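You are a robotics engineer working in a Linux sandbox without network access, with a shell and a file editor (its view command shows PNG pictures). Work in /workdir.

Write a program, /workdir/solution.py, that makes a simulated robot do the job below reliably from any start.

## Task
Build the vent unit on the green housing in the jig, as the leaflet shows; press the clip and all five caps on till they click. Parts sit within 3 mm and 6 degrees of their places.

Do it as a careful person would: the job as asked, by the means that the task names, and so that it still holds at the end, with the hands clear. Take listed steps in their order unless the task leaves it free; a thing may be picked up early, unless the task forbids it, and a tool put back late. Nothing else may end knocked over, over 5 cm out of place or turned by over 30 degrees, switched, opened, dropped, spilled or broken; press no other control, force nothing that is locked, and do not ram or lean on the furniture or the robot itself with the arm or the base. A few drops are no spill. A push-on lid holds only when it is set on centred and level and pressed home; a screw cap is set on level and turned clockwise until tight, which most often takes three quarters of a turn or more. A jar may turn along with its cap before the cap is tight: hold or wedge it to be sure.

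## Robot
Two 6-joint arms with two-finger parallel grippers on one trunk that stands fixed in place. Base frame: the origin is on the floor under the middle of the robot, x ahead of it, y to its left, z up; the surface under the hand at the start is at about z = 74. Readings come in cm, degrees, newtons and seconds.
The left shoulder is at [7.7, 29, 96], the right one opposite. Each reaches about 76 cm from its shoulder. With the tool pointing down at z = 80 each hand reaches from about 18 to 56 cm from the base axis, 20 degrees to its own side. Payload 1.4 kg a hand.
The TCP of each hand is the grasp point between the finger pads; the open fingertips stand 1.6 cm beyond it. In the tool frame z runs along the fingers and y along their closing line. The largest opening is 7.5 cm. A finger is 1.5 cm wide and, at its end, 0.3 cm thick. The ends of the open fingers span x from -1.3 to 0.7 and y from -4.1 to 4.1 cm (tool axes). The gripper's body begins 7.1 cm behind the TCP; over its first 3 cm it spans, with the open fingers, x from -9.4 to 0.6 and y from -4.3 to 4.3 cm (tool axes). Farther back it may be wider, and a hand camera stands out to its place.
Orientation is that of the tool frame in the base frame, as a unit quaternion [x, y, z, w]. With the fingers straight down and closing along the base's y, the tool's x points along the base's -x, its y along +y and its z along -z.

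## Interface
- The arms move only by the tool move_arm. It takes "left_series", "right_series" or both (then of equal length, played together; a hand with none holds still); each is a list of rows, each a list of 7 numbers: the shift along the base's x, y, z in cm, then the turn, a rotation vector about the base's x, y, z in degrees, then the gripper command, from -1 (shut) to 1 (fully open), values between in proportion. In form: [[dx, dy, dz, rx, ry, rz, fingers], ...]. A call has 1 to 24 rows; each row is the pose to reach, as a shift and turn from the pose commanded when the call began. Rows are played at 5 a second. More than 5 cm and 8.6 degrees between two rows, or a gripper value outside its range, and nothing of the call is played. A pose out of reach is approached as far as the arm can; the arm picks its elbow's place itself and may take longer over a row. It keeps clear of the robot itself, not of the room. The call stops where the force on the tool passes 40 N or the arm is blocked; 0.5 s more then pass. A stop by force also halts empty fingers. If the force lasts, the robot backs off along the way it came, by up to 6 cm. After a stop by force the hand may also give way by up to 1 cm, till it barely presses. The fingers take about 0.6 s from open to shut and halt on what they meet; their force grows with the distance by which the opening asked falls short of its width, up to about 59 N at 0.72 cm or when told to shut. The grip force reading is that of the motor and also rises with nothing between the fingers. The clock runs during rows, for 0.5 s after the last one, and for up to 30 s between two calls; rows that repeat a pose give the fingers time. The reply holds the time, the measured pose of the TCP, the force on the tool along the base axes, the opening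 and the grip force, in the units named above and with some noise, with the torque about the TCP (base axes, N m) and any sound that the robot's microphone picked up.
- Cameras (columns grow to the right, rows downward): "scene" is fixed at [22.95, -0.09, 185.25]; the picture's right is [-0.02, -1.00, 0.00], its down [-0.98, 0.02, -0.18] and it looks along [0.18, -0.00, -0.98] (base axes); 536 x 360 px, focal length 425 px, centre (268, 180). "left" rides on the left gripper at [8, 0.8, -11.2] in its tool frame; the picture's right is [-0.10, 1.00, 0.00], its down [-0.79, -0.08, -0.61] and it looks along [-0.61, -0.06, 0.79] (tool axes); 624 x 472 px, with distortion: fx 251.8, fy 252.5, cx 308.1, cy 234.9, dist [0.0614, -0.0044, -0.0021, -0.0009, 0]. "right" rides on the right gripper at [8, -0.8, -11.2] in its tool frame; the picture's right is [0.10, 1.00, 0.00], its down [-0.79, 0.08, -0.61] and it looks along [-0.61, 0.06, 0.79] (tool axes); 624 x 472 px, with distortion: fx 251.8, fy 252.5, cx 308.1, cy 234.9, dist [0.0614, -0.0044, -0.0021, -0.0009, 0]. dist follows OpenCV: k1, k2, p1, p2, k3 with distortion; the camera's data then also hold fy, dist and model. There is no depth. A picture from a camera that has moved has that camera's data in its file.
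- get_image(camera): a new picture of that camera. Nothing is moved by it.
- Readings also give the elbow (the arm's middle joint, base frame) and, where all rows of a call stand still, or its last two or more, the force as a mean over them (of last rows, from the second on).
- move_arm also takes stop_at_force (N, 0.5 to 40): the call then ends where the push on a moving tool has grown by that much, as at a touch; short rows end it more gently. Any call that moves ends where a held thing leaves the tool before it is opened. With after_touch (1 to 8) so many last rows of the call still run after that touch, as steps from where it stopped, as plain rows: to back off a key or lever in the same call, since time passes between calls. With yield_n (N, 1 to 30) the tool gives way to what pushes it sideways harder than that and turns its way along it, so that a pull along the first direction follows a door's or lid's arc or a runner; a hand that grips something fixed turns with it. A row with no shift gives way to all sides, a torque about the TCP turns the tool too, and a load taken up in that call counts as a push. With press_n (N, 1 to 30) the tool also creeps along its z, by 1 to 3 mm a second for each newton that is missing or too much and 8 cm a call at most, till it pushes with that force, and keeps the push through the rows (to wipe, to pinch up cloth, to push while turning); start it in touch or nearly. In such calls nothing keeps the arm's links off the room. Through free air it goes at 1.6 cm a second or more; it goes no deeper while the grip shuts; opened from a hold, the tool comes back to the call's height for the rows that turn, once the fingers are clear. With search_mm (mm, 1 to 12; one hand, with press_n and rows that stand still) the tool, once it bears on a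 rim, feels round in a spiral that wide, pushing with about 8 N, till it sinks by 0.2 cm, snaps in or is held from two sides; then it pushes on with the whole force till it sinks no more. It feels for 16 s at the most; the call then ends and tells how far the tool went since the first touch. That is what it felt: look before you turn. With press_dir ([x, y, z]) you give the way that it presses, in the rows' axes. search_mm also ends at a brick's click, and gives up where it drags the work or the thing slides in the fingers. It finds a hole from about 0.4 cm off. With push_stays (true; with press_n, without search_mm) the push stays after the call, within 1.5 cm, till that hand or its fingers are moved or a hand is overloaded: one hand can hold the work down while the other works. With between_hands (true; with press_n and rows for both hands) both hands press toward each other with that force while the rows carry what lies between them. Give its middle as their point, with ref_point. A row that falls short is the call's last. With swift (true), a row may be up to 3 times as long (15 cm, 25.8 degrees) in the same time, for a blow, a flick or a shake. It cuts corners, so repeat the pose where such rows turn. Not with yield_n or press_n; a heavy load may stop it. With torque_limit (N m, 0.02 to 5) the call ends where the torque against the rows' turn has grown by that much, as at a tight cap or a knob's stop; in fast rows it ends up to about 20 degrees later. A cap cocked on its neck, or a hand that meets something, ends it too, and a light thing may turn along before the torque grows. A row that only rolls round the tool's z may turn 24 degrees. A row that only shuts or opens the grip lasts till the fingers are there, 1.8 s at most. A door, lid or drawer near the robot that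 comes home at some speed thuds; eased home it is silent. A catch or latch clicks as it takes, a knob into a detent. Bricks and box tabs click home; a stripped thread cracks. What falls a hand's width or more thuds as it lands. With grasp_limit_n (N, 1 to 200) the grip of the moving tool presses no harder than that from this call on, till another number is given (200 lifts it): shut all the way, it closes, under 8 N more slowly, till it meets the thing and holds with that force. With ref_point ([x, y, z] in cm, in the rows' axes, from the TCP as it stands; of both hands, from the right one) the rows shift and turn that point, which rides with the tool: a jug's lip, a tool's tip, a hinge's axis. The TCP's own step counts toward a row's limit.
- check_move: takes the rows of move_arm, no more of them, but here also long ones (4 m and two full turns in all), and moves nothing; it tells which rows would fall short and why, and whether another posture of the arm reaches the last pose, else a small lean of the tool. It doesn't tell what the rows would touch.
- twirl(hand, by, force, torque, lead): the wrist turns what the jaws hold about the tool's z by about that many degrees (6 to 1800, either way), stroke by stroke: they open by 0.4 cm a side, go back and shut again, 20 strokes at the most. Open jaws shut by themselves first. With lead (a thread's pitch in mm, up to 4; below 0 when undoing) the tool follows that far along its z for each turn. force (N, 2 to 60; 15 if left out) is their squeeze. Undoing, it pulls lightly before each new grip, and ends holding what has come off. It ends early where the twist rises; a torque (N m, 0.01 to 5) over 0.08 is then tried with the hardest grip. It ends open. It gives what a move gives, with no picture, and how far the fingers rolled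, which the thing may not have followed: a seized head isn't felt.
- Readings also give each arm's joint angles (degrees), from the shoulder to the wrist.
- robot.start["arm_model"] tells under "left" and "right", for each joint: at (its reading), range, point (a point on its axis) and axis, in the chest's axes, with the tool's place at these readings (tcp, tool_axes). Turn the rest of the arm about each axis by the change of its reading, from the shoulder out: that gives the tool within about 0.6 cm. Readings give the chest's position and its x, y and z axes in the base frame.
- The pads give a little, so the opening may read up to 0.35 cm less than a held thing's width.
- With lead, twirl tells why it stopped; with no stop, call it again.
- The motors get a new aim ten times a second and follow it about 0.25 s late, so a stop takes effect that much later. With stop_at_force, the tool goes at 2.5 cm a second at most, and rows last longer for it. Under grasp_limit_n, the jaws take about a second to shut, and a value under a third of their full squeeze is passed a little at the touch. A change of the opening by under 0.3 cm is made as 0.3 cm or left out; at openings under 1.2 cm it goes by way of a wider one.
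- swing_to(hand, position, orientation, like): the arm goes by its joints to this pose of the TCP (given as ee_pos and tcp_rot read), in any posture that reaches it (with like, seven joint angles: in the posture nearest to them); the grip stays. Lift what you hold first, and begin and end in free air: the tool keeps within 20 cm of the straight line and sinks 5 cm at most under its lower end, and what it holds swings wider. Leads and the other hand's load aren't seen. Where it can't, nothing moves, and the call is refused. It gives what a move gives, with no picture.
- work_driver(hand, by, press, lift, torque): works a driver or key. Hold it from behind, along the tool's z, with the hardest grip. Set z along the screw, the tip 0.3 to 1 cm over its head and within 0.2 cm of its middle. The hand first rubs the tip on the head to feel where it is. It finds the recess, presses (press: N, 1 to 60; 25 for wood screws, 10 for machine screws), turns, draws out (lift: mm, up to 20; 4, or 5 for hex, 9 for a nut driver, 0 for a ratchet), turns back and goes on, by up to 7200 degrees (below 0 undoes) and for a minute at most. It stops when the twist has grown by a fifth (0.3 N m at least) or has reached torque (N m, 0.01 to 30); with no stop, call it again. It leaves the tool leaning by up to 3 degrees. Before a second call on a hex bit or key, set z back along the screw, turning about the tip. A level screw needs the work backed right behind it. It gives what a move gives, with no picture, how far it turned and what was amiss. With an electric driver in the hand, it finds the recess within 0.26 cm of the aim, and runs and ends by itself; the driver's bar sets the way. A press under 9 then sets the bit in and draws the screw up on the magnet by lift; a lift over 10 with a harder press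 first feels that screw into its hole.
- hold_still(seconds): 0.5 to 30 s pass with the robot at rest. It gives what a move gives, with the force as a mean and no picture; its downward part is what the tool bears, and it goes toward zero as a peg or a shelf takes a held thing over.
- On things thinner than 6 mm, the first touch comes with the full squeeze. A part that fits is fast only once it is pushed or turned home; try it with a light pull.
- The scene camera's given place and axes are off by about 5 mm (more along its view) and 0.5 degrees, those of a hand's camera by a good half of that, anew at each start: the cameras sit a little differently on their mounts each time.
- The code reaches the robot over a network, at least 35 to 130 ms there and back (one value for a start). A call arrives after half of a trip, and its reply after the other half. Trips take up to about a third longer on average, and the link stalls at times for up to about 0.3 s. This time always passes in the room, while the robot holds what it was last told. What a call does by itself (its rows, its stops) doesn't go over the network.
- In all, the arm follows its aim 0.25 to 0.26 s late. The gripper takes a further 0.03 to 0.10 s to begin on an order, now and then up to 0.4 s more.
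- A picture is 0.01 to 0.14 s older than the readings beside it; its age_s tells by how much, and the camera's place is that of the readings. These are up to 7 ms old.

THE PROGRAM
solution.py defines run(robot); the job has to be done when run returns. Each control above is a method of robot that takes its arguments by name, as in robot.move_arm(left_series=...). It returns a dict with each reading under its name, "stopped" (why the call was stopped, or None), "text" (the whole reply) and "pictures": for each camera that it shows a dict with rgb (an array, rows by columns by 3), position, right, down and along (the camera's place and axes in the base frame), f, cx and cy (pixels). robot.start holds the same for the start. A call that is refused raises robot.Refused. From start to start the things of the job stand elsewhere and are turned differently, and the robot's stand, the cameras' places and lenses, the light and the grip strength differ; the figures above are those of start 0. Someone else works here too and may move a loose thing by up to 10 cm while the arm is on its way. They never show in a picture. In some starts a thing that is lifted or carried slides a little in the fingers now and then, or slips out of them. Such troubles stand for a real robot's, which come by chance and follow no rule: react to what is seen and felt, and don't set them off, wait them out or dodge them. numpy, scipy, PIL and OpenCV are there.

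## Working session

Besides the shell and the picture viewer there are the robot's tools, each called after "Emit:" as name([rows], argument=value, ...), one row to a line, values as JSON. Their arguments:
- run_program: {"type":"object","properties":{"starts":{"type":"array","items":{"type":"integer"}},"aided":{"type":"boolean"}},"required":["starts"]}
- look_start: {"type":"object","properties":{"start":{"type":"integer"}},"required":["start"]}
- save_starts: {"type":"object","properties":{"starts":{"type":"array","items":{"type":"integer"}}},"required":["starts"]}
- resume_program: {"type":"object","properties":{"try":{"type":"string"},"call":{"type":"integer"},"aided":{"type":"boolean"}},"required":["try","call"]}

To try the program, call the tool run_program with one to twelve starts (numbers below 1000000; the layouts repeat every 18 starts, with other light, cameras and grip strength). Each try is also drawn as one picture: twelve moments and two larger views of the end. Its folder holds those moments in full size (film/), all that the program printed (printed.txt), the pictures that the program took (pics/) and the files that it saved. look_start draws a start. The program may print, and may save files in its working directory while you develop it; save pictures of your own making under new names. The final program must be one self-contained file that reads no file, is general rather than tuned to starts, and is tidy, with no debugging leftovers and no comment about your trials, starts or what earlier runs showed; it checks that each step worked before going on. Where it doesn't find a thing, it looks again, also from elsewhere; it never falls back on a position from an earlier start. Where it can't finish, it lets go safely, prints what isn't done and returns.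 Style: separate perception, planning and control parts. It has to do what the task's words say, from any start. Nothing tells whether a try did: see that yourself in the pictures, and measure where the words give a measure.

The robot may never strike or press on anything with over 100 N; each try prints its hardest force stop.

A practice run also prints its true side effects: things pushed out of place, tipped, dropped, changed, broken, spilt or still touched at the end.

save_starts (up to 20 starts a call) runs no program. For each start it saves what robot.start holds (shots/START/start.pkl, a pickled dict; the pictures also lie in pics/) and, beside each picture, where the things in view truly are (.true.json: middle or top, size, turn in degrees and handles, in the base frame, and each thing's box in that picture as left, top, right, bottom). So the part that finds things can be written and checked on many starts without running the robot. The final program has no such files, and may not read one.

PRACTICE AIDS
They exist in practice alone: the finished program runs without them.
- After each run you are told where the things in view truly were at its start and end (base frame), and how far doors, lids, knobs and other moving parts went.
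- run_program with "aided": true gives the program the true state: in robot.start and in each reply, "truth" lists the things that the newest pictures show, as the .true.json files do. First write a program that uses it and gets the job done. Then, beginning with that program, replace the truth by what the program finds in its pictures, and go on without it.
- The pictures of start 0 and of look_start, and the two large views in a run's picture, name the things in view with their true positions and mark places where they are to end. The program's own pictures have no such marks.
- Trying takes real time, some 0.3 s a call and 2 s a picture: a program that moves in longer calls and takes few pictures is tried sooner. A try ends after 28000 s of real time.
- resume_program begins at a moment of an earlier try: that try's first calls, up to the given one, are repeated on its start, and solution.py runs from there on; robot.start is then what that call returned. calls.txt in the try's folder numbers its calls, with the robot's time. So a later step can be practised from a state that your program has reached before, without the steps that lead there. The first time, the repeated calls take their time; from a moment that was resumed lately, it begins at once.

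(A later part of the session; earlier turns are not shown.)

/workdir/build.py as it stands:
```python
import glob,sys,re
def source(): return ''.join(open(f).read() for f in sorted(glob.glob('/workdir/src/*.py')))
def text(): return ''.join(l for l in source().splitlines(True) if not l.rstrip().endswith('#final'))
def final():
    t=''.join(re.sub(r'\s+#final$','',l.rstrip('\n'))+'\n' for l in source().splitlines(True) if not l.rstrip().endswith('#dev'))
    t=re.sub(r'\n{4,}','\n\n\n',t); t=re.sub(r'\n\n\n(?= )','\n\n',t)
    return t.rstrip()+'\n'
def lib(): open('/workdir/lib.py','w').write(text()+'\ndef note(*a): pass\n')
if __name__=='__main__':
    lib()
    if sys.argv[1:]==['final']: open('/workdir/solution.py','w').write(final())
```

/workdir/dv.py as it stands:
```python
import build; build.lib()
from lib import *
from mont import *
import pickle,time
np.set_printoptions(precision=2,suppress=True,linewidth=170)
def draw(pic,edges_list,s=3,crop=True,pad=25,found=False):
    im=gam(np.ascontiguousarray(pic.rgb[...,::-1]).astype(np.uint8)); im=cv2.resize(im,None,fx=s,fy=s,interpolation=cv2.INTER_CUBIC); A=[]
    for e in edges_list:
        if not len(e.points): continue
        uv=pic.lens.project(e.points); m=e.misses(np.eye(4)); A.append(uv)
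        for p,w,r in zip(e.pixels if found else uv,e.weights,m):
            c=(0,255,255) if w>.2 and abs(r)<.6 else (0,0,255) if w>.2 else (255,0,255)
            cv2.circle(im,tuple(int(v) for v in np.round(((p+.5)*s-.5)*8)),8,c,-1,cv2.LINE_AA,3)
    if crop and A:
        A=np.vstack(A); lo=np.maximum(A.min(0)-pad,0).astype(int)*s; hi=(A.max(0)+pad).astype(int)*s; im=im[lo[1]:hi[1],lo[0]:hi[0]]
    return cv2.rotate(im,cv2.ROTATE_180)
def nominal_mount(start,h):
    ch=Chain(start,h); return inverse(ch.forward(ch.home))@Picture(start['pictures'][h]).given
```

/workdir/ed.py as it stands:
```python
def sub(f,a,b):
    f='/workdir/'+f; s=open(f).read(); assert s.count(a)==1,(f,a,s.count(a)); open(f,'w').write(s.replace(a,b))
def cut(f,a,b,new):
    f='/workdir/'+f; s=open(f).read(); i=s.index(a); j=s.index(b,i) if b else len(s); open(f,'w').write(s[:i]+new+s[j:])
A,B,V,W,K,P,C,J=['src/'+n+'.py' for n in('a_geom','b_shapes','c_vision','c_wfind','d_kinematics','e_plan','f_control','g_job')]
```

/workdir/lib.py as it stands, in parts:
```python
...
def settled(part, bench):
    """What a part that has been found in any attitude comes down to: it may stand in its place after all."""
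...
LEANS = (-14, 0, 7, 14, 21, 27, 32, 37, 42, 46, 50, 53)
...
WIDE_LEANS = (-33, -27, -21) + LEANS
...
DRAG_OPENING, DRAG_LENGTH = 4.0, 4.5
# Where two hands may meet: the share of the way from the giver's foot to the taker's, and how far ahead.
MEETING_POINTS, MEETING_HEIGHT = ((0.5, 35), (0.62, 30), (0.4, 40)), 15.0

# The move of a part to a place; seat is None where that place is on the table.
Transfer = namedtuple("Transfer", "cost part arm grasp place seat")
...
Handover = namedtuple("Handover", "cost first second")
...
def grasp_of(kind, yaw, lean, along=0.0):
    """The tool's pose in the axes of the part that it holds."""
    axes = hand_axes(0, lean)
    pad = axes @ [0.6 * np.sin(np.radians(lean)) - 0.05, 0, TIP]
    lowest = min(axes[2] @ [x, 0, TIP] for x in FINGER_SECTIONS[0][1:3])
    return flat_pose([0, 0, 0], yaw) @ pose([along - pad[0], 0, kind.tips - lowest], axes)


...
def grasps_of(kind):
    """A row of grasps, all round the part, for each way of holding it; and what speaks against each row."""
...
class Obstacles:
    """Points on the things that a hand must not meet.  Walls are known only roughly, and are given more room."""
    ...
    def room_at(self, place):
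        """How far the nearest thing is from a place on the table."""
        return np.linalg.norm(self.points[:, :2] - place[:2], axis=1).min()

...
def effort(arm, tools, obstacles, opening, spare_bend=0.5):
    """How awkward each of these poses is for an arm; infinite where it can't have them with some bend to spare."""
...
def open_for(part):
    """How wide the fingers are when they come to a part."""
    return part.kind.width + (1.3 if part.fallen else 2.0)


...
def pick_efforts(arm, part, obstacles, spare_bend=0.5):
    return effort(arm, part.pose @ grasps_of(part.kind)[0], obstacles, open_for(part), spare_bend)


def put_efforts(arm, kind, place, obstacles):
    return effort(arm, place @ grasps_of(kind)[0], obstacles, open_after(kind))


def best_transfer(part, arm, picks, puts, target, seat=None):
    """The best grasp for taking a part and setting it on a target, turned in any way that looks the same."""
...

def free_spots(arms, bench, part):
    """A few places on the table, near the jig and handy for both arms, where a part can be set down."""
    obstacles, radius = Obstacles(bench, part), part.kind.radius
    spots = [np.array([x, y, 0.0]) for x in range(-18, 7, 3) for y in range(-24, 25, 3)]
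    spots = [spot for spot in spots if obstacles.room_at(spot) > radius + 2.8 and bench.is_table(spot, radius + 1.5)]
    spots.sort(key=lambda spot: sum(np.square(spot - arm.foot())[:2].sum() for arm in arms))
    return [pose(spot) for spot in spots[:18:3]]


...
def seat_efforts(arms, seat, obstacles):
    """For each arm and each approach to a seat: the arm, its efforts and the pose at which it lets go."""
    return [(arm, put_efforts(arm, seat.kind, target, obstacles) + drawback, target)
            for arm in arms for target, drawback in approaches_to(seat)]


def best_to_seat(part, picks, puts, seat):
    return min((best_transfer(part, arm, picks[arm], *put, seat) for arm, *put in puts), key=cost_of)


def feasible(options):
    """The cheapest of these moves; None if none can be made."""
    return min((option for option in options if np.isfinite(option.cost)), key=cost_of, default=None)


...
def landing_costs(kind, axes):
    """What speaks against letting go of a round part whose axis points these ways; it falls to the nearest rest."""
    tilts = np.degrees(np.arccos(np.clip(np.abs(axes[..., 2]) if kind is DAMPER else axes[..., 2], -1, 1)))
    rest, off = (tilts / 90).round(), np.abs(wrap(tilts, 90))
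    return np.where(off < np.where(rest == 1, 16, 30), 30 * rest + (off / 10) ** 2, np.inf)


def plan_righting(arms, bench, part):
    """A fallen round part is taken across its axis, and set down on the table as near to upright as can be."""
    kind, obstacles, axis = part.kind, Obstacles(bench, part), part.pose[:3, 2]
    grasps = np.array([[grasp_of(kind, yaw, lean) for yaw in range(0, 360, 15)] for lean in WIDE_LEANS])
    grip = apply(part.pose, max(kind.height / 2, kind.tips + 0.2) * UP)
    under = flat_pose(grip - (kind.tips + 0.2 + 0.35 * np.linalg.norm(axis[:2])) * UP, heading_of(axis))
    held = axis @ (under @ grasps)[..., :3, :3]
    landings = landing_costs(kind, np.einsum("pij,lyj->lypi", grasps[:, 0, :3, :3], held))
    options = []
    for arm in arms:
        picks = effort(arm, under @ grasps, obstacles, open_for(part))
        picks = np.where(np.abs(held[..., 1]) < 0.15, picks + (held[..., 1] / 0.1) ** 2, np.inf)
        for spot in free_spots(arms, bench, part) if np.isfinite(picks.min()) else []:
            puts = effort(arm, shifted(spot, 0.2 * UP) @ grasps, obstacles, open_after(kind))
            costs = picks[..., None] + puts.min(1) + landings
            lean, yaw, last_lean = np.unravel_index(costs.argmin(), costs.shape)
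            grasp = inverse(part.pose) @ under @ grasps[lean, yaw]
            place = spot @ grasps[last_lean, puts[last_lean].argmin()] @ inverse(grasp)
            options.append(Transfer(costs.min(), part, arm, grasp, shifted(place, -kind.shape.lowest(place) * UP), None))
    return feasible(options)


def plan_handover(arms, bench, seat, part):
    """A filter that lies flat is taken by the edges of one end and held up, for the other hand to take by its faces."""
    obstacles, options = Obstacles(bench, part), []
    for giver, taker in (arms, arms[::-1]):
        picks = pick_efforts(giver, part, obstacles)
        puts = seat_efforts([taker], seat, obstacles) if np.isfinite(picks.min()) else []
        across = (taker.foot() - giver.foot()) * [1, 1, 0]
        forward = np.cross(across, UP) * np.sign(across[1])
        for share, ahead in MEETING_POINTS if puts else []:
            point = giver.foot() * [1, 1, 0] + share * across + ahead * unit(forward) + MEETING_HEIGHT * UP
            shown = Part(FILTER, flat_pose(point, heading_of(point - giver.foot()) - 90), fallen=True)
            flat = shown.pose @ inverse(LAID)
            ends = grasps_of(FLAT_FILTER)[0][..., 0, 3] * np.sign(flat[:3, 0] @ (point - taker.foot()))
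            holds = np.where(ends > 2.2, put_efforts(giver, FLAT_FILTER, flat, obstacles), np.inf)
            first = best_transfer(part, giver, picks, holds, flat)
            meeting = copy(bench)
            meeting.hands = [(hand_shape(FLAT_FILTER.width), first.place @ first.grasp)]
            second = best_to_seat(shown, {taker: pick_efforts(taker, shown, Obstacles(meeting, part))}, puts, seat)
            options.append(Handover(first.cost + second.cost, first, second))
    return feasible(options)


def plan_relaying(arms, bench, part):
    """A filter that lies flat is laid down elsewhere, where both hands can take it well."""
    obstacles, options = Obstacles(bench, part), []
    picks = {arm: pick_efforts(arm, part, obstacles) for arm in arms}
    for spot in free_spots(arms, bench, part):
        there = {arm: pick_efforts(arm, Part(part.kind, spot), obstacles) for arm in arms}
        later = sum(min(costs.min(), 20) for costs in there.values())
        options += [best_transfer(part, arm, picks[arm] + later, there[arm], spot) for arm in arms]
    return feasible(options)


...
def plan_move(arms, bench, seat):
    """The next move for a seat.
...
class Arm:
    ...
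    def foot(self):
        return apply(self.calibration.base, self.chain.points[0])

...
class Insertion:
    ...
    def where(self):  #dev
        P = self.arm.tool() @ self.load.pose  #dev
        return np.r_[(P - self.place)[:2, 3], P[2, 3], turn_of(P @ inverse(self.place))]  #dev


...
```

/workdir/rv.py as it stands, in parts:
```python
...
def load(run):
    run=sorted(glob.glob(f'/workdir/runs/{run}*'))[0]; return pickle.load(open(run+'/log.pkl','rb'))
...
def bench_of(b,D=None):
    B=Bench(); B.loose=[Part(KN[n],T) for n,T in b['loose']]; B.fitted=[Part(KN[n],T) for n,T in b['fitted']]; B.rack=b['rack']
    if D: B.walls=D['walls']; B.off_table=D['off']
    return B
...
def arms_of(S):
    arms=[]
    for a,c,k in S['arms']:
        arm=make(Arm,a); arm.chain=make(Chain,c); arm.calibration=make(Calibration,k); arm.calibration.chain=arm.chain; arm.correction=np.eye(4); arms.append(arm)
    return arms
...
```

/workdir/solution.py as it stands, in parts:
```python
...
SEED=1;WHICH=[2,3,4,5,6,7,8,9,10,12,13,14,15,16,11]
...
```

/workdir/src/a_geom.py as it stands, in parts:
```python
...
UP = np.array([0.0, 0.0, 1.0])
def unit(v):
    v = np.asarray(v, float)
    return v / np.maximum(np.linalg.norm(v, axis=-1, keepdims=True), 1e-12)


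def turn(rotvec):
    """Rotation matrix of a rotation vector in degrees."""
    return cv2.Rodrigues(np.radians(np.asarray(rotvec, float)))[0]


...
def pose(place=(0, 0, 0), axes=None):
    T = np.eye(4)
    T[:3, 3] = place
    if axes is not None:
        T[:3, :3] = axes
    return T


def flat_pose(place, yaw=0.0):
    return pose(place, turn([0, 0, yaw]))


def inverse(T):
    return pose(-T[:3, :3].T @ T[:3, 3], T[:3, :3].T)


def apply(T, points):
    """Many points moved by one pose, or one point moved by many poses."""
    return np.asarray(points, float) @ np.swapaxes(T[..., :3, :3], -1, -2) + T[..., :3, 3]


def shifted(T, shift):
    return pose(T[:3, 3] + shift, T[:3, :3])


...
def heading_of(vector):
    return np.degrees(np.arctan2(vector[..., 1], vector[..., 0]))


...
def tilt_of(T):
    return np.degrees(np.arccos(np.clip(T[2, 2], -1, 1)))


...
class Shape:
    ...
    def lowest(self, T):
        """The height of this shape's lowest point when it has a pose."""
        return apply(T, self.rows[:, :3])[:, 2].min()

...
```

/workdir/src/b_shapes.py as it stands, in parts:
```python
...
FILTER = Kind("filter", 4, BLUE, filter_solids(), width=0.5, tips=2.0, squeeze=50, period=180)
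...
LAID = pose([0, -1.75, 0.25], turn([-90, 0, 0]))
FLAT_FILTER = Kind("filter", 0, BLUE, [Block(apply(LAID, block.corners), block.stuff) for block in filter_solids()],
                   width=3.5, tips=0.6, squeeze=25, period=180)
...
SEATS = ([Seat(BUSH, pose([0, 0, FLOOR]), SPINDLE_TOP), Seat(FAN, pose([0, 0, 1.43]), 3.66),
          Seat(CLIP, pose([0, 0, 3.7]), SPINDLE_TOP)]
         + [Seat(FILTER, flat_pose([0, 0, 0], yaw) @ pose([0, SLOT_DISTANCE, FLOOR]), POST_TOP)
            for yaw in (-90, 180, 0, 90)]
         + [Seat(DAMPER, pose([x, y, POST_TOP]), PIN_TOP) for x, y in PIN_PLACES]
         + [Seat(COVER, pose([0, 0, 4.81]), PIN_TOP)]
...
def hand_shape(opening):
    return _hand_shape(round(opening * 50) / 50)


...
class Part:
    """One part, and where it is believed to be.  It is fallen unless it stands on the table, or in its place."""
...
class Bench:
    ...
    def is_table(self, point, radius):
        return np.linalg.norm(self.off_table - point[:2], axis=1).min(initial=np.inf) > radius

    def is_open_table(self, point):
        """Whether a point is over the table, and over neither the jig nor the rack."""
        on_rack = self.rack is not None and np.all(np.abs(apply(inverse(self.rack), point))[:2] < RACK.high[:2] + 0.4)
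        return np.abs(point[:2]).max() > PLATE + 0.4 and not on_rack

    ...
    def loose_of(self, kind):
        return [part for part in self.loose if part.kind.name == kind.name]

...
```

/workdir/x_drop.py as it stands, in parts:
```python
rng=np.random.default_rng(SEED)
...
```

```bash
cd /workdir && python3 build.py && cat > t54.py <<'EOF'
"""t54.py SEED N SEAT.. : offline coverage of the recovery planners"""
from rv import *
import glob
seed,N=map(int,sys.argv[1:3]); seats=list(map(int,sys.argv[3:])); rng=np.random.default_rng(seed)
runs=sorted(glob.glob('runs/034*'))
for n in range(N):
  r=runs[(n+seed)%len(runs)]; D=pickle.load(open(r+'/log.pkl','rb'))
  for k in seats:
    S=D['states'][k]; B=bench_of(S['bench'],D); arms=arms_of(S); seat=SEATS[k]; kind=seat.kind
    if not B.loose_of(kind): continue
    old=B.loose_of(kind)[0]; B.loose.remove(old); ob=Obstacles(B)
    for _ in range(500):
        s=rng.uniform(0,1); p=(1-s)*old.pose[:3,3]+s*seat.pose[:3,3]+rng.normal(0,3.5,3); p[2]=0
        if ob.room_at(p)>kind.radius*.9 and B.is_open_table(p) and B.is_table(p,1): break
    tilt=90 if kind is FILTER else rng.choice([90,90,180])
    ax=turn([0,0,rng.uniform(0,360)])@(turn([tilt,0,0]))
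    place=pose(p,ax)@pose(-kind.middle); place=shifted(place,-kind.shape.lowest(place)*UP)
    part=settled(Part(kind,place,fallen=True),B); B.loose.append(part); o=[]; t=time.time()
    for step in range(5):
        if not part.fallen: o.append('UP'); break
        m=plan_move(arms,B,seat)
        if m is None: o.append('NONE'); break
        if isinstance(m,Handover):
            o.append('HAND %s l%.0f/%.0f -> %s l%.0f/%.0f'%(m.first.arm.side[0],180-tilt_of(m.first.grasp),m.first.cost,m.second.arm.side[0],180-tilt_of(m.second.grasp),m.second.cost)); break
        o.append('%s c%.0f l%.0f>%.0f t%.0f @%s'%(m.arm.side[0],m.cost,180-tilt_of(part.pose@m.grasp),180-tilt_of(m.place@m.grasp),tilt_of(m.place),m.place[:2,3].round()))
        B.loose.remove(part); tl=tilt_of(m.place); rest=90*round(tl/90)
        axis=np.cross(UP,m.place[:3,2]); axis=unit(axis) if np.linalg.norm(axis)>1e-6 else np.array([1.,0,0])
        pl=pose(m.place[:3,3],turn((rest-tl)*axis)@m.place[:3,:3]); pl=shifted(pl,-part.kind.shape.lowest(pl)*UP)
        part=Part(FLAT_FILTER,pl,fallen=True) if part.kind is FLAT_FILTER else settled(Part(kind,pl,fallen=True),B); B.loose.append(part)
    print(r[9:],kind.name.split()[-1],p[:2].round(),'room %.1f'%ob.room_at(p),'tilt',tilt,'h%.0f'%heading_of(ax[:,2]),'|',' | '.join(o),'%.0fs'%(time.time()-t),flush=True)
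EOF
timeout 500 python3 t54.py 0 12 0 2 12 16 > /tmp/a.txt 2>&1 &
timeout 500 python3 t54.py 0 12 3 5 > /tmp/b.txt 2>&1; wait; cat /tmp/a.txt /tmp/b.txt
```

```text
start36 bush [-12.  -0.] room 2.4 tilt 90 h-78 | r c8 l37>33 t20 @[-18.  -9.] | UP 1s
start36 clip [13. -1.] room 4.0 tilt 180 h151 | l c37 l50>33 t97 @[-18.   9.] | r c4 l50>33 t7 @[-18. -15.] | UP 2s
start36 cap [ -0. -11.] room 1.6 tilt 90 h85 | r c32 l46>46 t90 @[-12. -12.] | r c31 l42>42 t90 @[-12. -12.] | r c31 l42>42 t90 @[-12. -12.] | r c31 l42>42 t90 @[-12. -12.] | r c31 l42>42 t90 @[-12. -12.] 5s
start36 cap [-19. -17.] room 11.9 tilt 90 h-163 | l c4 l33>53 t4 @[-15.  -6.] | UP 1s
start37 bush [-13.   3.] room 4.0 tilt 180 h119 | l c33 l53>33 t94 @[-15. -10.] | l c3 l53>33 t4 @[-15.  -9.] | UP 2s
start37 clip [-15.  13.] room 6.4 tilt 90 h41 | l c4 l27>53 t10 @[-15. -15.] | UP 0s
start37 cap [  6. -13.] room 3.8 tilt 90 h90 | l c10 l32>33 t25 @[-15. -12.] | UP 1s
start37 cap [15. -6.] room 5.6 tilt 180 h76 | r c32 l53>33 t94 @[-18. -24.] | r c32 l21>21 t90 @[-14. -23.] | r c32 l21>21 t90 @[-14. -23.] | r c32 l21>21 t90 @[-14. -23.] | r c32 l21>21 t90 @[-14. -23.] 4s
start38 bush [ -8. -12.] room 2.5 tilt 90 h172 | r c5 l53>33 t4 @[-18. -24.] | UP 1s
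start38 clip [14.  0.] room 4.5 tilt 90 h43 | l c33 l46>46 t90 @[-15.  -6.] | r c3 l50>33 t7 @[-18. -24.] | UP 2s
start38 cap [-11.  -5.] room 1.4 tilt 180 h-122 | r c36 l53>33 t94 @[-18. -24.] | r c32 l14>14 t90 @[-15. -21.] | r c32 l14>14 t90 @[-15. -21.] | r c32 l14>14 t90 @[-15. -21.] | r c32 l14>14 t90 @[-15. -21.] 4s
start38 cap [ -5. -28.] room 18.5 tilt 90 h-86 | r c3 l53>33 t4 @[-18. -24.] | UP 1s
start39 bush [ -1. -22.] room 3.3 tilt 180 h-110 | r c32 l53>33 t94 @[-18. -23.] | r c3 l53>33 t4 @[-18. -24.] | UP 2s
start39 clip [-17. -40.] room 8.7 tilt 180 h65 | r c33 l33>53 t94 @[-15.   3.] | l c6 l50>33 t7 @[-15.   6.] | UP 2s
start39 cap [  1. -12.] room 2.7 tilt 180 h-139 | r c33 l53>33 t94 @[-18. -12.] | r c5 l46>33 t11 @[-18. -12.] | UP 2s
start39 cap [ -6. -20.] room 11.0 tilt 90 h150 | l c3 l53>33 t4 @[-18.   9.] | UP 1s
start40 bush [-16.  -9.] room 3.6 tilt 180 h52 | l c33 l53>33 t94 @[-18.  17.] | l c4 l50>33 t7 @[-18.  18.] | UP 2s
start40 clip [-14.  -9.] room 4.7 tilt 90 h-64 | r c5 l27>53 t10 @[-15.  -0.] | UP 1s
start40 cap [ 10. -12.] room 2.1 tilt 180 h171 | r c33 l53>33 t94 @[-18. -15.] | l c3 l53>33 t4 @[-18.   9.] | UP 2s
start40 cap [ -5. -39.] room 29.0 tilt 90 h-121 | r c3 l53>33 t4 @[-18. -15.] | UP 1s
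start43 bush [  3. -14.] room 3.6 tilt 90 h153 | l c4 l50>33 t7 @[-18.   0.] | UP 1s
start43 clip [  6. -29.] room 9.6 tilt 90 h-166 | r c4 l46>33 t11 @[-18. -18.] | UP 1s
start43 cap [-10. -26.] room 2.9 tilt 180 h-94 | l c33 l53>33 t94 @[-18.   9.] | r c3 l50>33 t7 @[-18. -21.] | UP 2s
start43 cap [-16. -44.] room 34.9 tilt 90 h-157 | r c3 l53>33 t4 @[-18. -21.] | UP 1s
start44 bush [-16.   8.] room 6.1 tilt 180 h-163 | r c33 l53>33 t94 @[-17. -21.] | l c4 l53>33 t4 @[-18.   9.] | UP 2s
start44 clip [15.  8.] room 3.1 tilt 90 h-49 | NONE 0s
start44 cap [-17.  -6.] room 7.4 tilt 90 h63 | l c9 l37>33 t20 @[-18.   3.] | UP 1s
start44 cap [ 13. -23.] room 8.6 tilt 180 h51 | r c32 l53>33 t94 @[-18. -24.] | l c11 l32>33 t25 @[-18.   3.] | UP 2s
start45 bush [ -2. -32.] room 4.4 tilt 90 h-46 | r c5 l21>53 t16 @[ -9. -18.] | UP 1s
start45 clip [  5. -33.] room 5.9 tilt 90 h-139 | r c3 l53>33 t4 @[-18. -18.] | UP 1s
start45 cap [ 11. -19.] room 5.2 tilt 90 h28 | r c31 l50>50 t90 @[-12. -19.] | r c8 l14>53 t23 @[-12. -18.] | UP 2s
start45 cap [  5. -20.] room 10.3 tilt 180 h-110 | r c32 l53>33 t94 @[-18. -24.] | r c32 l21>21 t90 @[-15. -20.] | r c32 l14>14 t90 @[-15. -20.] | r c32 l14>14 t90 @[-15. -20.] | r c32 l14>14 t90 @[-15. -20.] 4s
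start46 bush [-11.   8.] room 1.1 tilt 90 h-166 | l c3 l53>33 t4 @[-18.   3.] | UP 1s
start46 clip [-10. -17.] room 5.6 tilt 180 h-93 | l c33 l53>33 t94 @[-18.   9.] | l c3 l53>33 t4 @[-18.   9.] | UP 2s
start46 cap [  4. -12.] room 2.3 tilt 180 h23 | r c33 l53>33 t94 @[-18. -24.] | r c3 l53>33 t4 @[-18. -24.] | UP 2s
start46 cap [  1. -17.] room 7.7 tilt 90 h-154 | r c2 l53>33 t4 @[-18. -24.] | UP 1s
start50 bush [  5. -41.] room 4.8 tilt 180 h73 | l c33 l53>33 t94 @[-14.  12.] | l c32 l21>21 t90 @[-14.  12.] | l c32 l14>14 t90 @[-14.  12.] | l c32 l14>14 t90 @[-14.  12.] | l c32 l14>14 t90 @[-14.  12.] 3s
start50 clip [-11. -31.] room 2.1 tilt 90 h171 | r c34 l14>14 t90 @[-18. -15.] | r c33 l14>14 t90 @[-18. -15.] | r c33 l14>14 t90 @[-18. -15.] | r c33 l14>14 t90 @[-18. -15.] | r c33 l14>14 t90 @[-18. -15.] 4s
start50 cap [-13.  -4.] room 3.3 tilt 180 h-20 | r c32 l53>33 t94 @[-18. -24.] | r c32 l27>27 t90 @[-18. -24.] | r c32 l27>27 t90 @[-18. -24.] | r c32 l27>27 t90 @[-18. -24.] | r c32 l27>27 t90 @[-18. -24.] 4s
start50 cap [  4. -19.] room 10.0 tilt 90 h-149 | r c2 l53>33 t4 @[-18. -24.] | UP 1s
start51 bush [-16.   3.] room 5.4 tilt 180 h-17 | l c33 l53>33 t94 @[-14.  12.] | l c32 l14>14 t90 @[-14.  12.] | l c31 l14>14 t90 @[-14.  12.] | l c31 l14>14 t90 @[-14.  12.] | l c31 l14>14 t90 @[-14.  12.] 3s
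start51 clip [  6. -16.] room 6.6 tilt 90 h103 | l c7 l37>33 t20 @[-18.  -6.] | UP 1s
start51 cap [ -1. -11.] room 1.9 tilt 180 h121 | r c33 l53>33 t94 @[-18. -21.] | r c32 l14>14 t90 @[-18. -20.] | r c3 l50>33 t7 @[-18. -21.] | UP 3s
start51 cap [  5. -14.] room 4.5 tilt 180 h-8 | r c32 l53>33 t94 @[-18. -21.] | r c32 l14>14 t90 @[-18. -20.] | r c3 l53>33 t4 @[-18. -21.] | UP 3s
start53 bush [  8. -14.] room 4.1 tilt 90 h101 | l c10 l42>33 t15 @[-15.   9.] | UP 1s
start53 clip [ -6. -27.] room 5.5 tilt 180 h50 | l c33 l53>33 t94 @[-18.   6.] | l c4 l53>33 t4 @[-18.   6.] | UP 2s
start53 cap [ 13. -17.] room 8.9 tilt 180 h139 | l c33 l53>33 t94 @[-18.   3.] | l c4 l53>33 t4 @[-18.   3.] | UP 2s
start53 cap [  1. -15.] room 5.3 tilt 90 h108 | l c33 l27>27 t90 @[-14. -10.] | l c3 l53>33 t4 @[-18.   3.] | UP 2s
Traceback (most recent call last):
  File "/workdir/t54.py", line 2, in <module>
    from rv import *
  File "/workdir/rv.py", line 5, in <module>
    KN={k.name:k for k in KINDS}
                          ^^^^^
NameError: name 'KINDS' is not defined
```

```bash
cd /workdir && cat dv.py | head -20 && python3 - <<'EOF'
from ed import *
cut(P,'def plan_righting','def plan_handover','''def plan_righting(arms, bench, part):
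    """A fallen round part is taken across its axis, and set down on the table as near to upright as can be.

    If it can only be laid on its side, it is laid where the hand can lean far enough to take it once more.
    """
    kind, obstacles, axis = part.kind, Obstacles(bench, part), part.pose[:3, 2]
    grasps = np.array([[grasp_of(kind, yaw, lean) for yaw in range(0, 360, 15)] for lean in WIDE_LEANS])
    grip = apply(part.pose, max(kind.height / 2, kind.tips + 0.2) * UP)
    under = flat_pose(grip - (kind.tips + 0.2 + 0.35 * np.linalg.norm(axis[:2])) * UP, heading_of(axis))
    held = axis @ (under @ grasps)[..., :3, :3]
    axes = np.einsum("pij,lyj->lypi", grasps[:, 0, :3, :3], held)
    options = []
    for arm in arms:
        picks = effort(arm, under @ grasps, obstacles, open_for(part))
        picks = np.where(np.abs(held[..., 1]) < 0.15, picks + (held[..., 1] / 0.1) ** 2, np.inf)
        for spot in free_spots(arms, bench, part, 9) if np.isfinite(picks.min()) else []:
            puts = effort(arm, shifted(spot, 0.2 * UP) @ grasps, obstacles, open_for(part))
            again = np.minimum(np.where(axes[..., :1] > 0, puts[:2].min(0), puts[-3:].min(0)), 20)
            costs = (picks[..., None] + landing_costs(kind, axes))[..., None] + puts
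            costs += again * (np.abs(axes[..., 2:]) < 0.5)
            best = np.unravel_index(costs.argmin(), costs.shape)
            grasp = inverse(part.pose) @ under @ grasps[best[:2]]
            place = spot @ grasps[best[2:]] @ inverse(grasp)
            place = shifted(place, -kind.shape.lowest(place) * UP)
            options.append(Transfer(costs.min(), part, arm, grasp, place, None))
    return feasible(options)


''')
sub(P,'def free_spots(arms, bench, part):','def free_spots(arms, bench, part, count=6):')
sub(P,'spots[:18:3]','spots[::3][:count]')
EOF
python3 build.py; sed -i 's/^import build.*$//' /dev/null; python3 - <<'EOF'
import re
s=open('/workdir/dv.py').read(); print('build' in s)
EOF
```

```text
import build; build.lib()
from lib import *
from mont import *
import pickle,time
np.set_printoptions(precision=2,suppress=True,linewidth=170)
def draw(pic,edges_list,s=3,crop=True,pad=25,found=False):
    im=gam(np.ascontiguousarray(pic.rgb[...,::-1]).astype(np.uint8)); im=cv2.resize(im,None,fx=s,fy=s,interpolation=cv2.INTER_CUBIC); A=[]
    for e in edges_list:
        if not len(e.points): continue
        uv=pic.lens.project(e.points); m=e.misses(np.eye(4)); A.append(uv)
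        for p,w,r in zip(e.pixels if found else uv,e.weights,m):
            c=(0,255,255) if w>.2 and abs(r)<.6 else (0,0,255) if w>.2 else (255,0,255)
            cv2.circle(im,tuple(int(v) for v in np.round(((p+.5)*s-.5)*8)),8,c,-1,cv2.LINE_AA,3)
    if crop and A:
        A=np.vstack(A); lo=np.maximum(A.min(0)-pad,0).astype(int)*s; hi=(A.max(0)+pad).astype(int)*s; im=im[lo[1]:hi[1],lo[0]:hi[0]]
    return cv2.rotate(im,cv2.ROTATE_180)
def nominal_mount(start,h):
    ch=Chain(start,h); return inverse(ch.forward(ch.home))@Picture(start['pictures'][h]).given
Truesed: couldn't edit /dev/null: not a regular file
```

```bash
cd /workdir && (timeout 550 python3 t54.py 0 12 0 2 12 16 > /tmp/a.txt 2>&1 &) ; sleep 3; timeout 500 python3 t54.py 0 12 3 5 > /tmp/b.txt 2>&1; sleep 20; echo; awk -F'|' '{n=NF-1; c[n]++} END{for(k in c) print k, c[k]}' /tmp/a.txt; grep -v "UP" /tmp/a.txt; awk -F'|' 'NF>4' /tmp/a.txt; cat /tmp/b.txt
```

```text
1 1
2 19
3 22
start44 clip [15.  8.] room 3.1 tilt 90 h-49 | NONE 0s
start36 filter [ 0. 16.] room 5.5 tilt 90 h69 | HAND l l7/5 -> r l37/12 1s
start36 filter [ 2. 14.] room 4.6 tilt 90 h109 | HAND l l7/7 -> r l37/9 1s
start37 filter [11. 13.] room 3.8 tilt 90 h127 | l c5 l7>7 t0 @[ -3. -21.] | r c4 l7>7 t0 @[  0. -24.] | r c4 l7>7 t0 @[  0. -24.] | r c4 l7>7 t0 @[  0. -24.] | r c4 l7>7 t0 @[  0. -24.] 3s
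start37 filter [ 1. 18.] room 4.4 tilt 90 h93 | l c4 l7>7 t0 @[ -3. -21.] | r c4 l7>7 t0 @[  0. -24.] | r c4 l7>7 t0 @[  0. -24.] | r c4 l7>7 t0 @[  0. -24.] | r c4 l7>7 t0 @[  0. -24.] 3s
start38 filter [ 9. 13.] room 4.0 tilt 90 h60 | l c5 l7>7 t0 @[  0. -18.] | r c4 l7>7 t0 @[  3. -24.] | r c4 l7>7 t0 @[  3. -24.] | r c4 l7>7 t0 @[  3. -24.] | r c4 l7>7 t0 @[  3. -24.] 4s
start38 filter [ 0. 15.] room 5.6 tilt 90 h178 | l c6 l7>7 t0 @[  0. -18.] | r c4 l7>7 t0 @[  3. -24.] | r c4 l7>7 t0 @[  3. -24.] | r c4 l7>7 t0 @[  3. -24.] | r c4 l7>7 t0 @[  3. -24.] 4s
start39 filter [10. 14.] room 3.9 tilt 90 h-157 | l c10 l32>32 t0 @[-15. -15.] | r c4 l0>0 t0 @[-15. -15.] | r c4 l0>0 t0 @[-15. -15.] | r c4 l0>0 t0 @[-15. -15.] | r c4 l0>0 t0 @[-15. -15.] 3s
start39 filter [-1. 17.] room 5.1 tilt 90 h41 | l c6 l14>14 t0 @[-15. -15.] | r c4 l0>0 t0 @[-15. -15.] | r c4 l0>0 t0 @[-15. -15.] | r c4 l0>0 t0 @[-15. -15.] | r c4 l0>0 t0 @[-15. -15.] 3s
start40 filter [ 3. 14.] room 4.0 tilt 90 h-93 | l c6 l21>21 t0 @[-18.  15.] | l c4 l0>0 t0 @[-18.  15.] | l c4 l0>0 t0 @[-18.  15.] | l c4 l0>0 t0 @[-18.  15.] | l c4 l0>0 t0 @[-18.  15.] 4s
start40 filter [13. 14.] room 3.8 tilt 90 h82 | l c11 l42>42 t0 @[-18.  15.] | l c4 l0>0 t0 @[-18.  15.] | l c4 l0>0 t0 @[-18.  15.] | l c4 l0>0 t0 @[-18.  15.] | l c4 l0>0 t0 @[-18.  15.] 4s
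start43 filter [15.  9.] room 5.2 tilt 90 h13 | NONE 0s
start43 filter [-0. 20.] room 5.1 tilt 90 h-66 | l c8 l32>32 t0 @[  0. -18.] | r c5 l14>14 t0 @[  0. -18.] | r c5 l14>14 t0 @[  0. -18.] | r c5 l14>14 t0 @[  0. -18.] | r c5 l14>14 t0 @[  0. -18.] 3s
start44 filter [13.  6.] room 3.8 tilt 90 h124 | NONE 0s
start44 filter [ 7. 14.] room 3.8 tilt 90 h147 | NONE 0s
start45 filter [ 4. 14.] room 4.0 tilt 90 h30 | l c5 l7>7 t0 @[ -9. -18.] | r c5 l0>0 t0 @[ -9. -18.] | r c5 l0>0 t0 @[ -9. -18.] | r c5 l0>0 t0 @[ -9. -18.] | r c5 l0>0 t0 @[ -9. -18.] 4s
start45 filter [ 0. 14.] room 4.3 tilt 90 h-74 | l c5 l0>0 t0 @[ -9. -18.] | r c5 l0>0 t0 @[ -9. -18.] | r c5 l0>0 t0 @[ -9. -18.] | r c5 l0>0 t0 @[ -9. -18.] | r c5 l0>0 t0 @[ -9. -18.] 4s
start46 filter [18. 32.] room 5.5 tilt 90 h79 | NONE 0s
start46 filter [ 4. 14.] room 4.2 tilt 90 h163 | NONE 0s
start50 filter [16.  8.] room 6.3 tilt 90 h-78 | l c7 l21>21 t0 @[  6. -18.] | r c5 l14>14 t0 @[  6. -18.] | r c5 l14>14 t0 @[  6. -18.] | r c5 l14>14 t0 @[  6. -18.] | r c5 l14>14 t0 @[  6. -18.] 3s
start50 filter [ 3. 14.] room 4.5 tilt 90 h-109 | l c5 l14>14 t0 @[  6. -18.] | r c5 l14>14 t0 @[  6. -18.] | r c5 l14>14 t0 @[  6. -18.] | r c5 l14>14 t0 @[  6. -18.] | r c5 l14>14 t0 @[  6. -18.] 3s
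start51 filter [14. 13.] room 4.4 tilt 90 h-169 | NONE 0s
start51 filter [ 3. 14.] room 4.3 tilt 90 h-59 | l c5 l0>0 t0 @[-15. -15.] | r c4 l0>0 t0 @[ -6. -24.] | r c4 l0>0 t0 @[ -6. -24.] | r c4 l0>0 t0 @[ -6. -24.] | r c4 l0>0 t0 @[ -6. -24.] 4s
start53 filter [13.  5.] room 3.8 tilt 90 h-76 | l c10 l32>32 t0 @[  6. -18.] | r c8 l32>32 t0 @[  6. -18.] | r c8 l32>32 t0 @[  6. -18.] | r c8 l32>32 t0 @[  6. -18.] | r c8 l32>32 t0 @[  6. -18.] 3s
start53 filter [ 0. 14.] room 4.8 tilt 90 h148 | l c9 l37>37 t0 @[  6. -18.] | r c8 l32>32 t0 @[  6. -18.] | r c8 l32>32 t0 @[  6. -18.] | r c8 l32>32 t0 @[  6. -18.] | r c8 l32>32 t0 @[  6. -18.] 3s
```

```bash
cd /workdir && cat > t55.py <<'EOF'
from rv import *
import glob
D=load('034_start37'); S=D['states'][3]; B=bench_of(S['bench'],D); arms=arms_of(S); ob=Obstacles(B)
print([a.foot() for a in arms])
for giver,taker in (arms[::-1],):
  across=(taker.foot()-giver.foot())*[1,1,0]; forward=np.cross(across,UP)*np.sign(across[1])
  for h in (12,18):
   for share in (.5,.62,.75):
    for ahead in (22,30,38):
     for dy in (0,-25,25):
      point=giver.foot()*[1,1,0]+share*across+ahead*unit(forward)+h*UP
      shown=Part(FILTER,flat_pose(point,heading_of(point-giver.foot())-90+dy),fallen=True); flat=shown.pose@inverse(LAID)
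      g=grasps_of(FLAT_FILTER)[0]
      ends=g[...,0,3]*np.sign(flat[:3,0]@(point-taker.foot()))
      holds=np.where(ends>2.2,put_efforts(giver,FLAT_FILTER,flat,ob),np.inf)
      o=''
      for w,y in zip(*np.nonzero(np.isfinite(holds))):
          m=copy(B); m.hands=[(hand_shape(3.5),flat@g[w,y])]
          pk=pick_efforts(taker,shown,Obstacles(m))
          o+=' [g l%d a%.1f y%d c%.0f: %s]'%(LEANS[w//5],g[w,y,0,3],y,holds[w,y],','.join('%d'%LEANS[i] for i in range(12) if np.isfinite(pk[3*i:3*i+3]).any()))
      print(h,share,ahead,dy,o[:260])
EOF
python3 t55.py
```

```text
[array([-36.97,  15.79,  17.9 ]), array([-36.99, -44.21,  17.9 ])]
12 0.5 22 0 
12 0.5 22 -25 
12 0.5 22 25 
12 0.5 30 0 
12 0.5 30 -25 
12 0.5 30 25 
12 0.5 38 0 
12 0.5 38 -25 
12 0.5 38 25  [g l-14 a3.2 y0 c2: 7,14,21,27,32,37,42,46,50,53]
12 0.62 22 0 
12 0.62 22 -25 
12 0.62 22 25 
12 0.62 30 0 
12 0.62 30 -25 
12 0.62 30 25  [g l-14 a3.2 y0 c2: 0,7,14,21,27,32,37,42,46,50,53]
12 0.62 38 0 
12 0.62 38 -25  [g l-14 a2.8 y1 c2: 0,7,14,21,27,32,37,42]
12 0.62 38 25  [g l-14 a3.2 y0 c1: 0,7,14,21,27,32,37,42,46,50,53] [g l0 a3.0 y0 c2: 0,7,14,21,27,32,37,42,46,50,53] [g l7 a2.8 y0 c3: 0,7,14,21,27,32,37,42,46,50,53]
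12 0.75 22 0 
12 0.75 22 -25 
12 0.75 22 25  [g l-14 a3.2 y0 c1: -14,0,7,14,21,27,32,37,42,46,50,53] [g l0 a3.0 y0 c3: -14,0,7,14,21,27,32,37,42,46,50,53]
12 0.75 30 0 
12 0.75 30 -25 
12 0.75 30 25  [g l-14 a3.2 y0 c1: -14,0,7,14,21,27,32,37,42,46,50,53] [g l0 a3.0 y0 c2: -14,0,7,14,21,27,32,37,42,46,50,53] [g l7 a2.8 y0 c2: -14,0,7,14,21,27,32,37,42,46,50,53] [g l14 a2.7 y0 c3: -14,0,7,14,21,27,32,37,42,46,50,53]
12 0.75 38 0  [g l-14 a2.8 y1 c2: 0,7,14,21,27,32,37,42] [g l-14 a3.2 y0 c2: 0,7,14,21,27,32,37,42,46,50,53] [g l0 a3.0 y1 c3: 0,7,14,21,27,32,37,42,46,50,53] [g l0 a3.0 y0 c3: 0,7,14,21,27,32,37,42,46,50,53] [g l7 a3.2 y1 c3: 0,7,14,21,27,32,37,42,46,50,53] [g l7 a2.8 y0 
12 0.75 38 -25  [g l-14 a2.8 y1 c1: 0,7,14,21,27,32,37,42] [g l0 a3.0 y1 c2: 0,7,14,21,27,32,37,42,46,50,53] [g l7 a3.2 y1 c2: 0,7,14,21,27,32,37,42,46,50,53] [g l14 a3.3 y1 c2: 0,7,14,21,27,32,37,42,46,50,53] [g l21 a3.4 y1 c3: 0,7,14,21,27,32,37,42,46,50,53] [g l27 a3.5 y1
12 0.75 38 25  [g l-14 a2.8 y1 c3: 0,7,14,21,27,32,37,42] [g l-14 a3.2 y0 c1: 0,7,14,21,27,32,37,42,46,50,53] [g l0 a3.0 y0 c2: 0,7,14,21,27,32,37,42,46,50,53] [g l7 a2.8 y0 c2: 0,7,14,21,27,32,37,42,46,50,53] [g l14 a2.7 y0 c2: 0,7,14,21,27,32,37,42,46,50,53] [g l21 a2.6 y
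18 0.5 22 0 
18 0.5 22 -25 
18 0.5 22 25 
18 0.5 30 0 
18 0.5 30 -25 
18 0.5 30 25  [g l-14 a3.2 y0 c2: 7,14,21,27,32,37,42,46,50,53]
18 0.5 38 0 
18 0.5 38 -25  [g l-14 a2.8 y1 c1: 21,27,32,37,42,46] [g l0 a3.0 y1 c3: 21,27,32,37,42,46,50,53]
18 0.5 38 25  [g l-14 a3.2 y0 c1: 14,21,27,32,37,42,46,50,53] [g l0 a3.0 y0 c2: 14,21,27,32,37,42,46,50,53] [g l7 a2.8 y0 c2: 14,21,27,32,37,42,46,50,53] [g l14 a2.7 y0 c3: 14,21,27,32,37,42,46,50,53]
18 0.62 22 0 
18 0.62 22 -25  [g l-14 a2.8 y1 c2: 0,7,14,21,27,32,37,42,46]
18 0.62 22 25  [g l-14 a3.2 y0 c1: 0,7,14,21,27,32,37,42,46,50,53]
18 0.62 30 0 
18 0.62 30 -25  [g l-14 a2.8 y1 c1: 0,7,14,21,27,32,37,42] [g l0 a3.0 y1 c3: 0,7,14,21,27,32,37,42,46,50,53]
18 0.62 30 25  [g l-14 a3.2 y0 c1: 0,7,14,21,27,32,37,42,46,50,53] [g l0 a3.0 y0 c2: 0,7,14,21,27,32,37,42,46,50,53] [g l7 a2.8 y0 c2: 0,7,14,21,27,32,37,42,46,50,53] [g l14 a2.7 y0 c3: 0,7,14,21,27,32,37,42,46,50,53]
18 0.62 38 0  [g l-14 a2.8 y1 c2: 7,14,21,27,32,37,42] [g l-14 a3.2 y0 c2: 7,14,21,27,32,37,42,46,50,53] [g l0 a3.0 y1 c3: 7,14,21,27,32,37,42,46,50,53] [g l0 a3.0 y0 c3: 7,14,21,27,32,37,42,46,50,53] [g l7 a3.2 y1 c4: 7,14,21,27,32,37,42,46,50,53] [g l7 a2.8 y0 c3: 7,14,2
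18 0.62 38 -25  [g l-14 a2.8 y1 c1: 14,21,27,32,37,42] [g l0 a3.0 y1 c2: 14,21,27,32,37,42,46,50,53] [g l7 a3.2 y1 c2: 14,21,27,32,37,42,46,50,53] [g l14 a3.3 y1 c2: 14,21,27,32,37,42,46,50,53] [g l21 a3.4 y1 c3: 14,21,27,32,37,42,46,50,53] [g l27 a3.5 y1 c4: 14,21,27,32,37,
18 0.62 38 25  [g l-14 a2.8 y1 c3: 7,14,21,27,32,37,42,46] [g l-14 a3.2 y0 c1: 7,14,21,27,32,37,42,46,50,53] [g l0 a3.0 y0 c2: 7,14,21,27,32,37,42,46,50,53] [g l7 a2.8 y0 c2: 7,14,21,27,32,37,42,46,50,53] [g l14 a2.7 y0 c2: 7,14,21,27,32,37,42,46,50,53] [g l21 a2.6 y0 c2: 7
18 0.75 22 0  [g l-14 a2.8 y1 c3: 0,7,14,21,27,32,37,42] [g l-14 a3.2 y0 c2: 0,7,14,21,27,32,37,42,46,50,53]
18 0.75 22 -25  [g l-14 a2.8 y1 c2: 0,7,14,21,27,32,37,42] [g l0 a3.0 y1 c2: 0,7,14,21,27,32,37,42,46,50,53] [g l7 a3.2 y1 c3: 0,7,14,21,27,32,37,42,46,50,53]
18 0.75 22 25  [g l-14 a3.2 y0 c1: 0,7,14,21,27,32,37,42,46,50,53] [g l0 a3.0 y0 c2: 0,7,14,21,27,32,37,42,46,50,53] [g l7 a2.8 y0 c2: 0,7,14,21,27,32,37,42,46,50,53] [g l14 a2.7 y0 c2: 0,7,14,21,27,32,37,42,46,50,53] [g l21 a2.6 y0 c3: 0,7,14,21,27,32,37,42,46,50,53] [g l2
18 0.75 30 0  [g l-14 a2.8 y1 c2: 0,7,14,21,27,32,37,42,46] [g l-14 a3.2 y0 c2: 0,7,14,21,27,32,37,42,46,50,53] [g l0 a3.0 y1 c3: 0,7,14,21,27,32,37,42,46,50,53] [g l0 a3.0 y0 c3: 0,7,14,21,27,32,37,42,46,50,53] [g l7 a3.2 y1 c3: 0,7,14,21,27,32,37,42,46,50,53] [g l7 a2.8 
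18 0.75 30 -25  [g l-14 a2.8 y1 c1: 0,7,14,21,27,32,37,42,46] [g l-14 a3.2 y0 c3: 0,7,14,21,27,32,37,42,46,50,53] [g l0 a3.0 y1 c2: 0,7,14,21,27,32,37,42,46,50,53] [g l7 a3.2 y1 c2: 0,7,14,21,27,32,37,42,46,50,53] [g l14 a3.3 y1 c2: 0,7,14,21,27,32,37,42,46,50,53] [g l21 a3.
18 0.75 30 25  [g l-14 a2.8 y1 c3: 0,7,14,21,27,32,37,42,46] [g l-14 a3.2 y0 c1: 0,7,14,21,27,32,37,42,46,50,53] [g l0 a3.0 y0 c1: 0,7,14,21,27,32,37,42,46,50,53] [g l7 a2.8 y0 c2: 0,7,14,21,27,32,37,42,46,50,53] [g l14 a2.7 y0 c2: 0,7,14,21,27,32,37,42,46,50,53] [g l21 a2.
18 0.75 38 0  [g l-14 a2.8 y1 c2: 7,14,21,27,32,37,42] [g l-14 a3.2 y0 c2: 7,14,21,27,32,37,42,46,50,53] [g l0 a3.0 y1 c3: 7,14,21,27,32,37,42,46,50,53] [g l0 a3.0 y0 c2: 7,14,21,27,32,37,42,46,50,53] [g l7 a3.2 y1 c3: 7,14,21,27,32,37,42,46,50,53] [g l7 a2.8 y0 c3: 7,14,2
18 0.75 38 -25  [g l-14 a2.8 y1 c1: 7,14,21,27,32,37,42] [g l-14 a3.2 y0 c3: 7,14,21,27,32,37,42,46,50,53] [g l0 a3.0 y1 c2: 7,14,21,27,32,37,42,46,50,53] [g l7 a3.2 y1 c2: 7,14,21,27,32,37,42,46,50,53] [g l14 a3.3 y1 c2: 7,14,21,27,32,37,42,46,50,53] [g l21 a3.4 y1 c2: 7,14
18 0.75 38 25  [g l-14 a2.8 y1 c3: 7,14,21,27,32,37,42] [g l-14 a3.2 y0 c1: 7,14,21,27,32,37,42,46,50,53] [g l0 a3.0 y0 c1: 7,14,21,27,32,37,42,46,50,53] [g l7 a2.8 y0 c2: 7,14,21,27,32,37,42,46,50,53] [g l14 a2.7 y0 c2: 7,14,21,27,32,37,42,46,50,53] [g l21 a2.6 y0 c2: 7,14
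```

```bash
cd /workdir && python3 - <<'EOF'
from ed import *
sub(P,'''# Where two hands may meet: the share of the way from the giver's foot to the taker's, and how far ahead.
MEETING_POINTS, MEETING_HEIGHT = ((0.5, 35), (0.62, 30), (0.4, 40)), 15.0
''','''# Where two hands may meet: the share of the way from the giver's foot to the taker's, how far ahead, how high.
MEETING_POINTS = ((0.75, 38, 18), (0.65, 35, 20), (0.8, 28, 18))
''')
cut(P,'def plan_handover','def plan_relaying','''def plan_handover(arms, bench, seat, part):
    """A filter that lies flat is taken by the edges of one end and held up, for the other hand to take by its faces."""
    obstacles, options = Obstacles(bench, part), []
    for giver, taker in (arms, arms[::-1]):
        picks = pick_efforts(giver, part, obstacles)
        puts = seat_efforts([taker], seat, obstacles) if np.isfinite(picks.min()) else []
        across = (taker.foot() - giver.foot()) * [1, 1, 0]
        forward = unit(np.cross(across, UP) * np.sign(across[1]))
        for (share, ahead, height), yaw in itertools.product(MEETING_POINTS, (-30, 0, 30)) if puts else []:
            point = giver.foot() * [1, 1, 0] + share * across + ahead * forward + height * UP
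            shown = Part(FILTER, flat_pose(point, heading_of(point - giver.foot()) - 90 + yaw), fallen=True)
            flat = shown.pose @ inverse(LAID)
            ends = grasps_of(FLAT_FILTER)[0][..., 0, 3] * np.sign(flat[:3, 0] @ (point - taker.foot()))
            holds = np.where(ends > 2.2, put_efforts(giver, FLAT_FILTER, flat, obstacles), np.inf)
            first = best_transfer(part, giver, picks, holds, flat)
            if np.isfinite(first.cost):
                meeting = copy(bench)
                meeting.hands = [(hand_shape(FLAT_FILTER.width), first.place @ first.grasp)]
                second = best_to_seat(shown, {taker: pick_efforts(taker, shown, Obstacles(meeting, part))}, puts, seat)
                options.append(Handover(first.cost + second.cost, first, second))
    return feasible(options)


''')
EOF
python3 build.py; timeout 550 python3 t54.py 0 12 3 4 5 6 2>&1 | cut -c1-150
```

```text
start36 filter [ 0. 16.] room 5.5 tilt 90 h69 | HAND l l7/4 -> r l37/12 1s
start36 filter [-4. 14.] room 4.4 tilt 90 h56 | HAND l l0/4 -> r l21/4 1s
start36 filter [-3. 21.] room 3.9 tilt 90 h21 | HAND l l7/5 -> r l42/9 1s
start36 filter [ 1. 19.] room 4.0 tilt 90 h-20 | HAND l l0/6 -> r l21/4 1s
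start37 filter [ 8. 13.] room 3.9 tilt 90 h-35 | HAND l l37/11 -> r l37/10 0s
start37 filter [-1. 14.] room 4.2 tilt 90 h117 | HAND l l0/3 -> r l21/4 1s
start37 filter [ 7. 13.] room 3.9 tilt 90 h-170 | HAND l l27/10 -> r l37/12 1s
start37 filter [-3. 17.] room 6.7 tilt 90 h-156 | HAND l l0/4 -> r l21/4 1s
start38 filter [ 2. 15.] room 4.5 tilt 90 h-66 | HAND l l0/3 -> r l37/10 1s
start38 filter [-8. 14.] room 4.5 tilt 90 h130 | HAND l l0/4 -> r l21/4 1s
start38 filter [-1. 14.] room 4.1 tilt 90 h-29 | HAND l l0/4 -> r l37/12 1s
start38 filter [ 2. 15.] room 3.8 tilt 90 h24 | HAND l l7/4 -> r l21/4 1s
start39 filter [ 6. 13.] room 3.8 tilt 90 h-176 | HAND l l21/9 -> r l37/13 1s
start39 filter [ 1. 16.] room 4.8 tilt 90 h30 | HAND l l7/5 -> r l21/4 1s
start39 filter [ 1. 16.] room 4.9 tilt 90 h-123 | HAND l l0/4 -> r l42/9 1s
start39 filter [-1. 14.] room 4.8 tilt 90 h-90 | HAND l l7/4 -> r l21/4 1s
start40 filter [ 3. 14.] room 4.1 tilt 90 h-73 | HAND l l21/7 -> r l32/14 1s
start40 filter [13. 13.] room 4.9 tilt 90 h136 | NONE 0s
start40 filter [ 3. 14.] room 4.1 tilt 90 h-142 | HAND l l21/6 -> r l42/8 0s
start40 filter [-3. 14.] room 4.2 tilt 90 h178 | HAND l l0/6 -> r l21/4 1s
start43 filter [12. 14.] room 4.0 tilt 90 h-37 | HAND l l37/14 -> r l37/15 0s
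start43 filter [ 2. 16.] room 3.9 tilt 90 h33 | HAND l l0/5 -> r l27/5 1s
start43 filter [ 7. 14.] room 3.8 tilt 90 h104 | HAND l l14/5 -> r l46/13 1s
start43 filter [-4. 19.] room 5.5 tilt 90 h-31 | HAND l l0/4 -> r l27/5 1s
start44 filter [ 5. 13.] room 4.1 tilt 90 h-26 | HAND l l27/8 -> r l42/14 0s
start44 filter [ 4. 13.] room 3.9 tilt 90 h101 | HAND l l7/5 -> r l27/5 1s
start44 filter [18. 32.] room 5.4 tilt 90 h123 | l c17 l50>50 t0 @[  0. -24.] | HAND r l0/4 -> l l14/3 1s
start44 filter [ 1. 14.] room 3.9 tilt 90 h178 | HAND l l7/5 -> r l27/5 1s
start45 filter [ 8. 13.] room 3.8 tilt 90 h-104 | HAND l l0/4 -> r l42/9 1s
start45 filter [ 1. 14.] room 4.3 tilt 90 h-127 | HAND l l0/4 -> r l21/4 1s
start45 filter [ 2. 14.] room 4.3 tilt 90 h-123 | HAND l l0/4 -> r l37/12 1s
start45 filter [ 3. 15.] room 3.8 tilt 90 h-107 | HAND l l0/4 -> r l21/4 1s
start46 filter [14.  0.] room 4.8 tilt 90 h78 | HAND l l32/9 -> r l42/14 0s
start46 filter [14. 12.] room 5.5 tilt 90 h-72 | HAND l l27/8 -> r l27/5 0s
start46 filter [ 4. 14.] room 4.2 tilt 90 h-152 | HAND l l7/5 -> r l42/12 1s
start46 filter [ 2. 15.] room 4.4 tilt 90 h61 | HAND l l0/4 -> r l27/5 1s
start50 filter [15. 10.] room 5.5 tilt 90 h-41 | HAND l l7/6 -> r l42/9 1s
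start50 filter [ 3. 13.] room 4.0 tilt 90 h-141 | HAND l l0/4 -> r l21/5 1s
start50 filter [ 4. 13.] room 3.9 tilt 90 h130 | HAND l l14/7 -> r l37/12 1s
start50 filter [ 3. 14.] room 4.2 tilt 90 h68 | HAND l l0/4 -> r l21/4 1s
start51 filter [14.  4.] room 4.6 tilt 90 h-171 | HAND l l37/29 -> r l42/12 0s
start51 filter [11. 14.] room 3.9 tilt 90 h51 | HAND l l21/7 -> r l27/5 1s
start51 filter [ 3. 15.] room 4.0 tilt 90 h127 | HAND l l7/4 -> r l42/14 1s
start51 filter [-3. 14.] room 4.7 tilt 90 h-39 | HAND l l0/4 -> r l27/5 1s
start53 filter [ 2. 15.] room 4.5 tilt 90 h150 | HAND l l0/5 -> r l53/21 1s
start53 filter [-1. 14.] room 4.4 tilt 90 h-1 | HAND l l0/5 -> r l37/8 1s
start53 filter [-1. 14.] room 4.4 tilt 90 h23 | HAND l l14/5 -> r l37/23 1s
start53 filter [-1. 15.] room 4.2 tilt 90 h-107 | HAND l l7/4 -> r l42/8 1s
```

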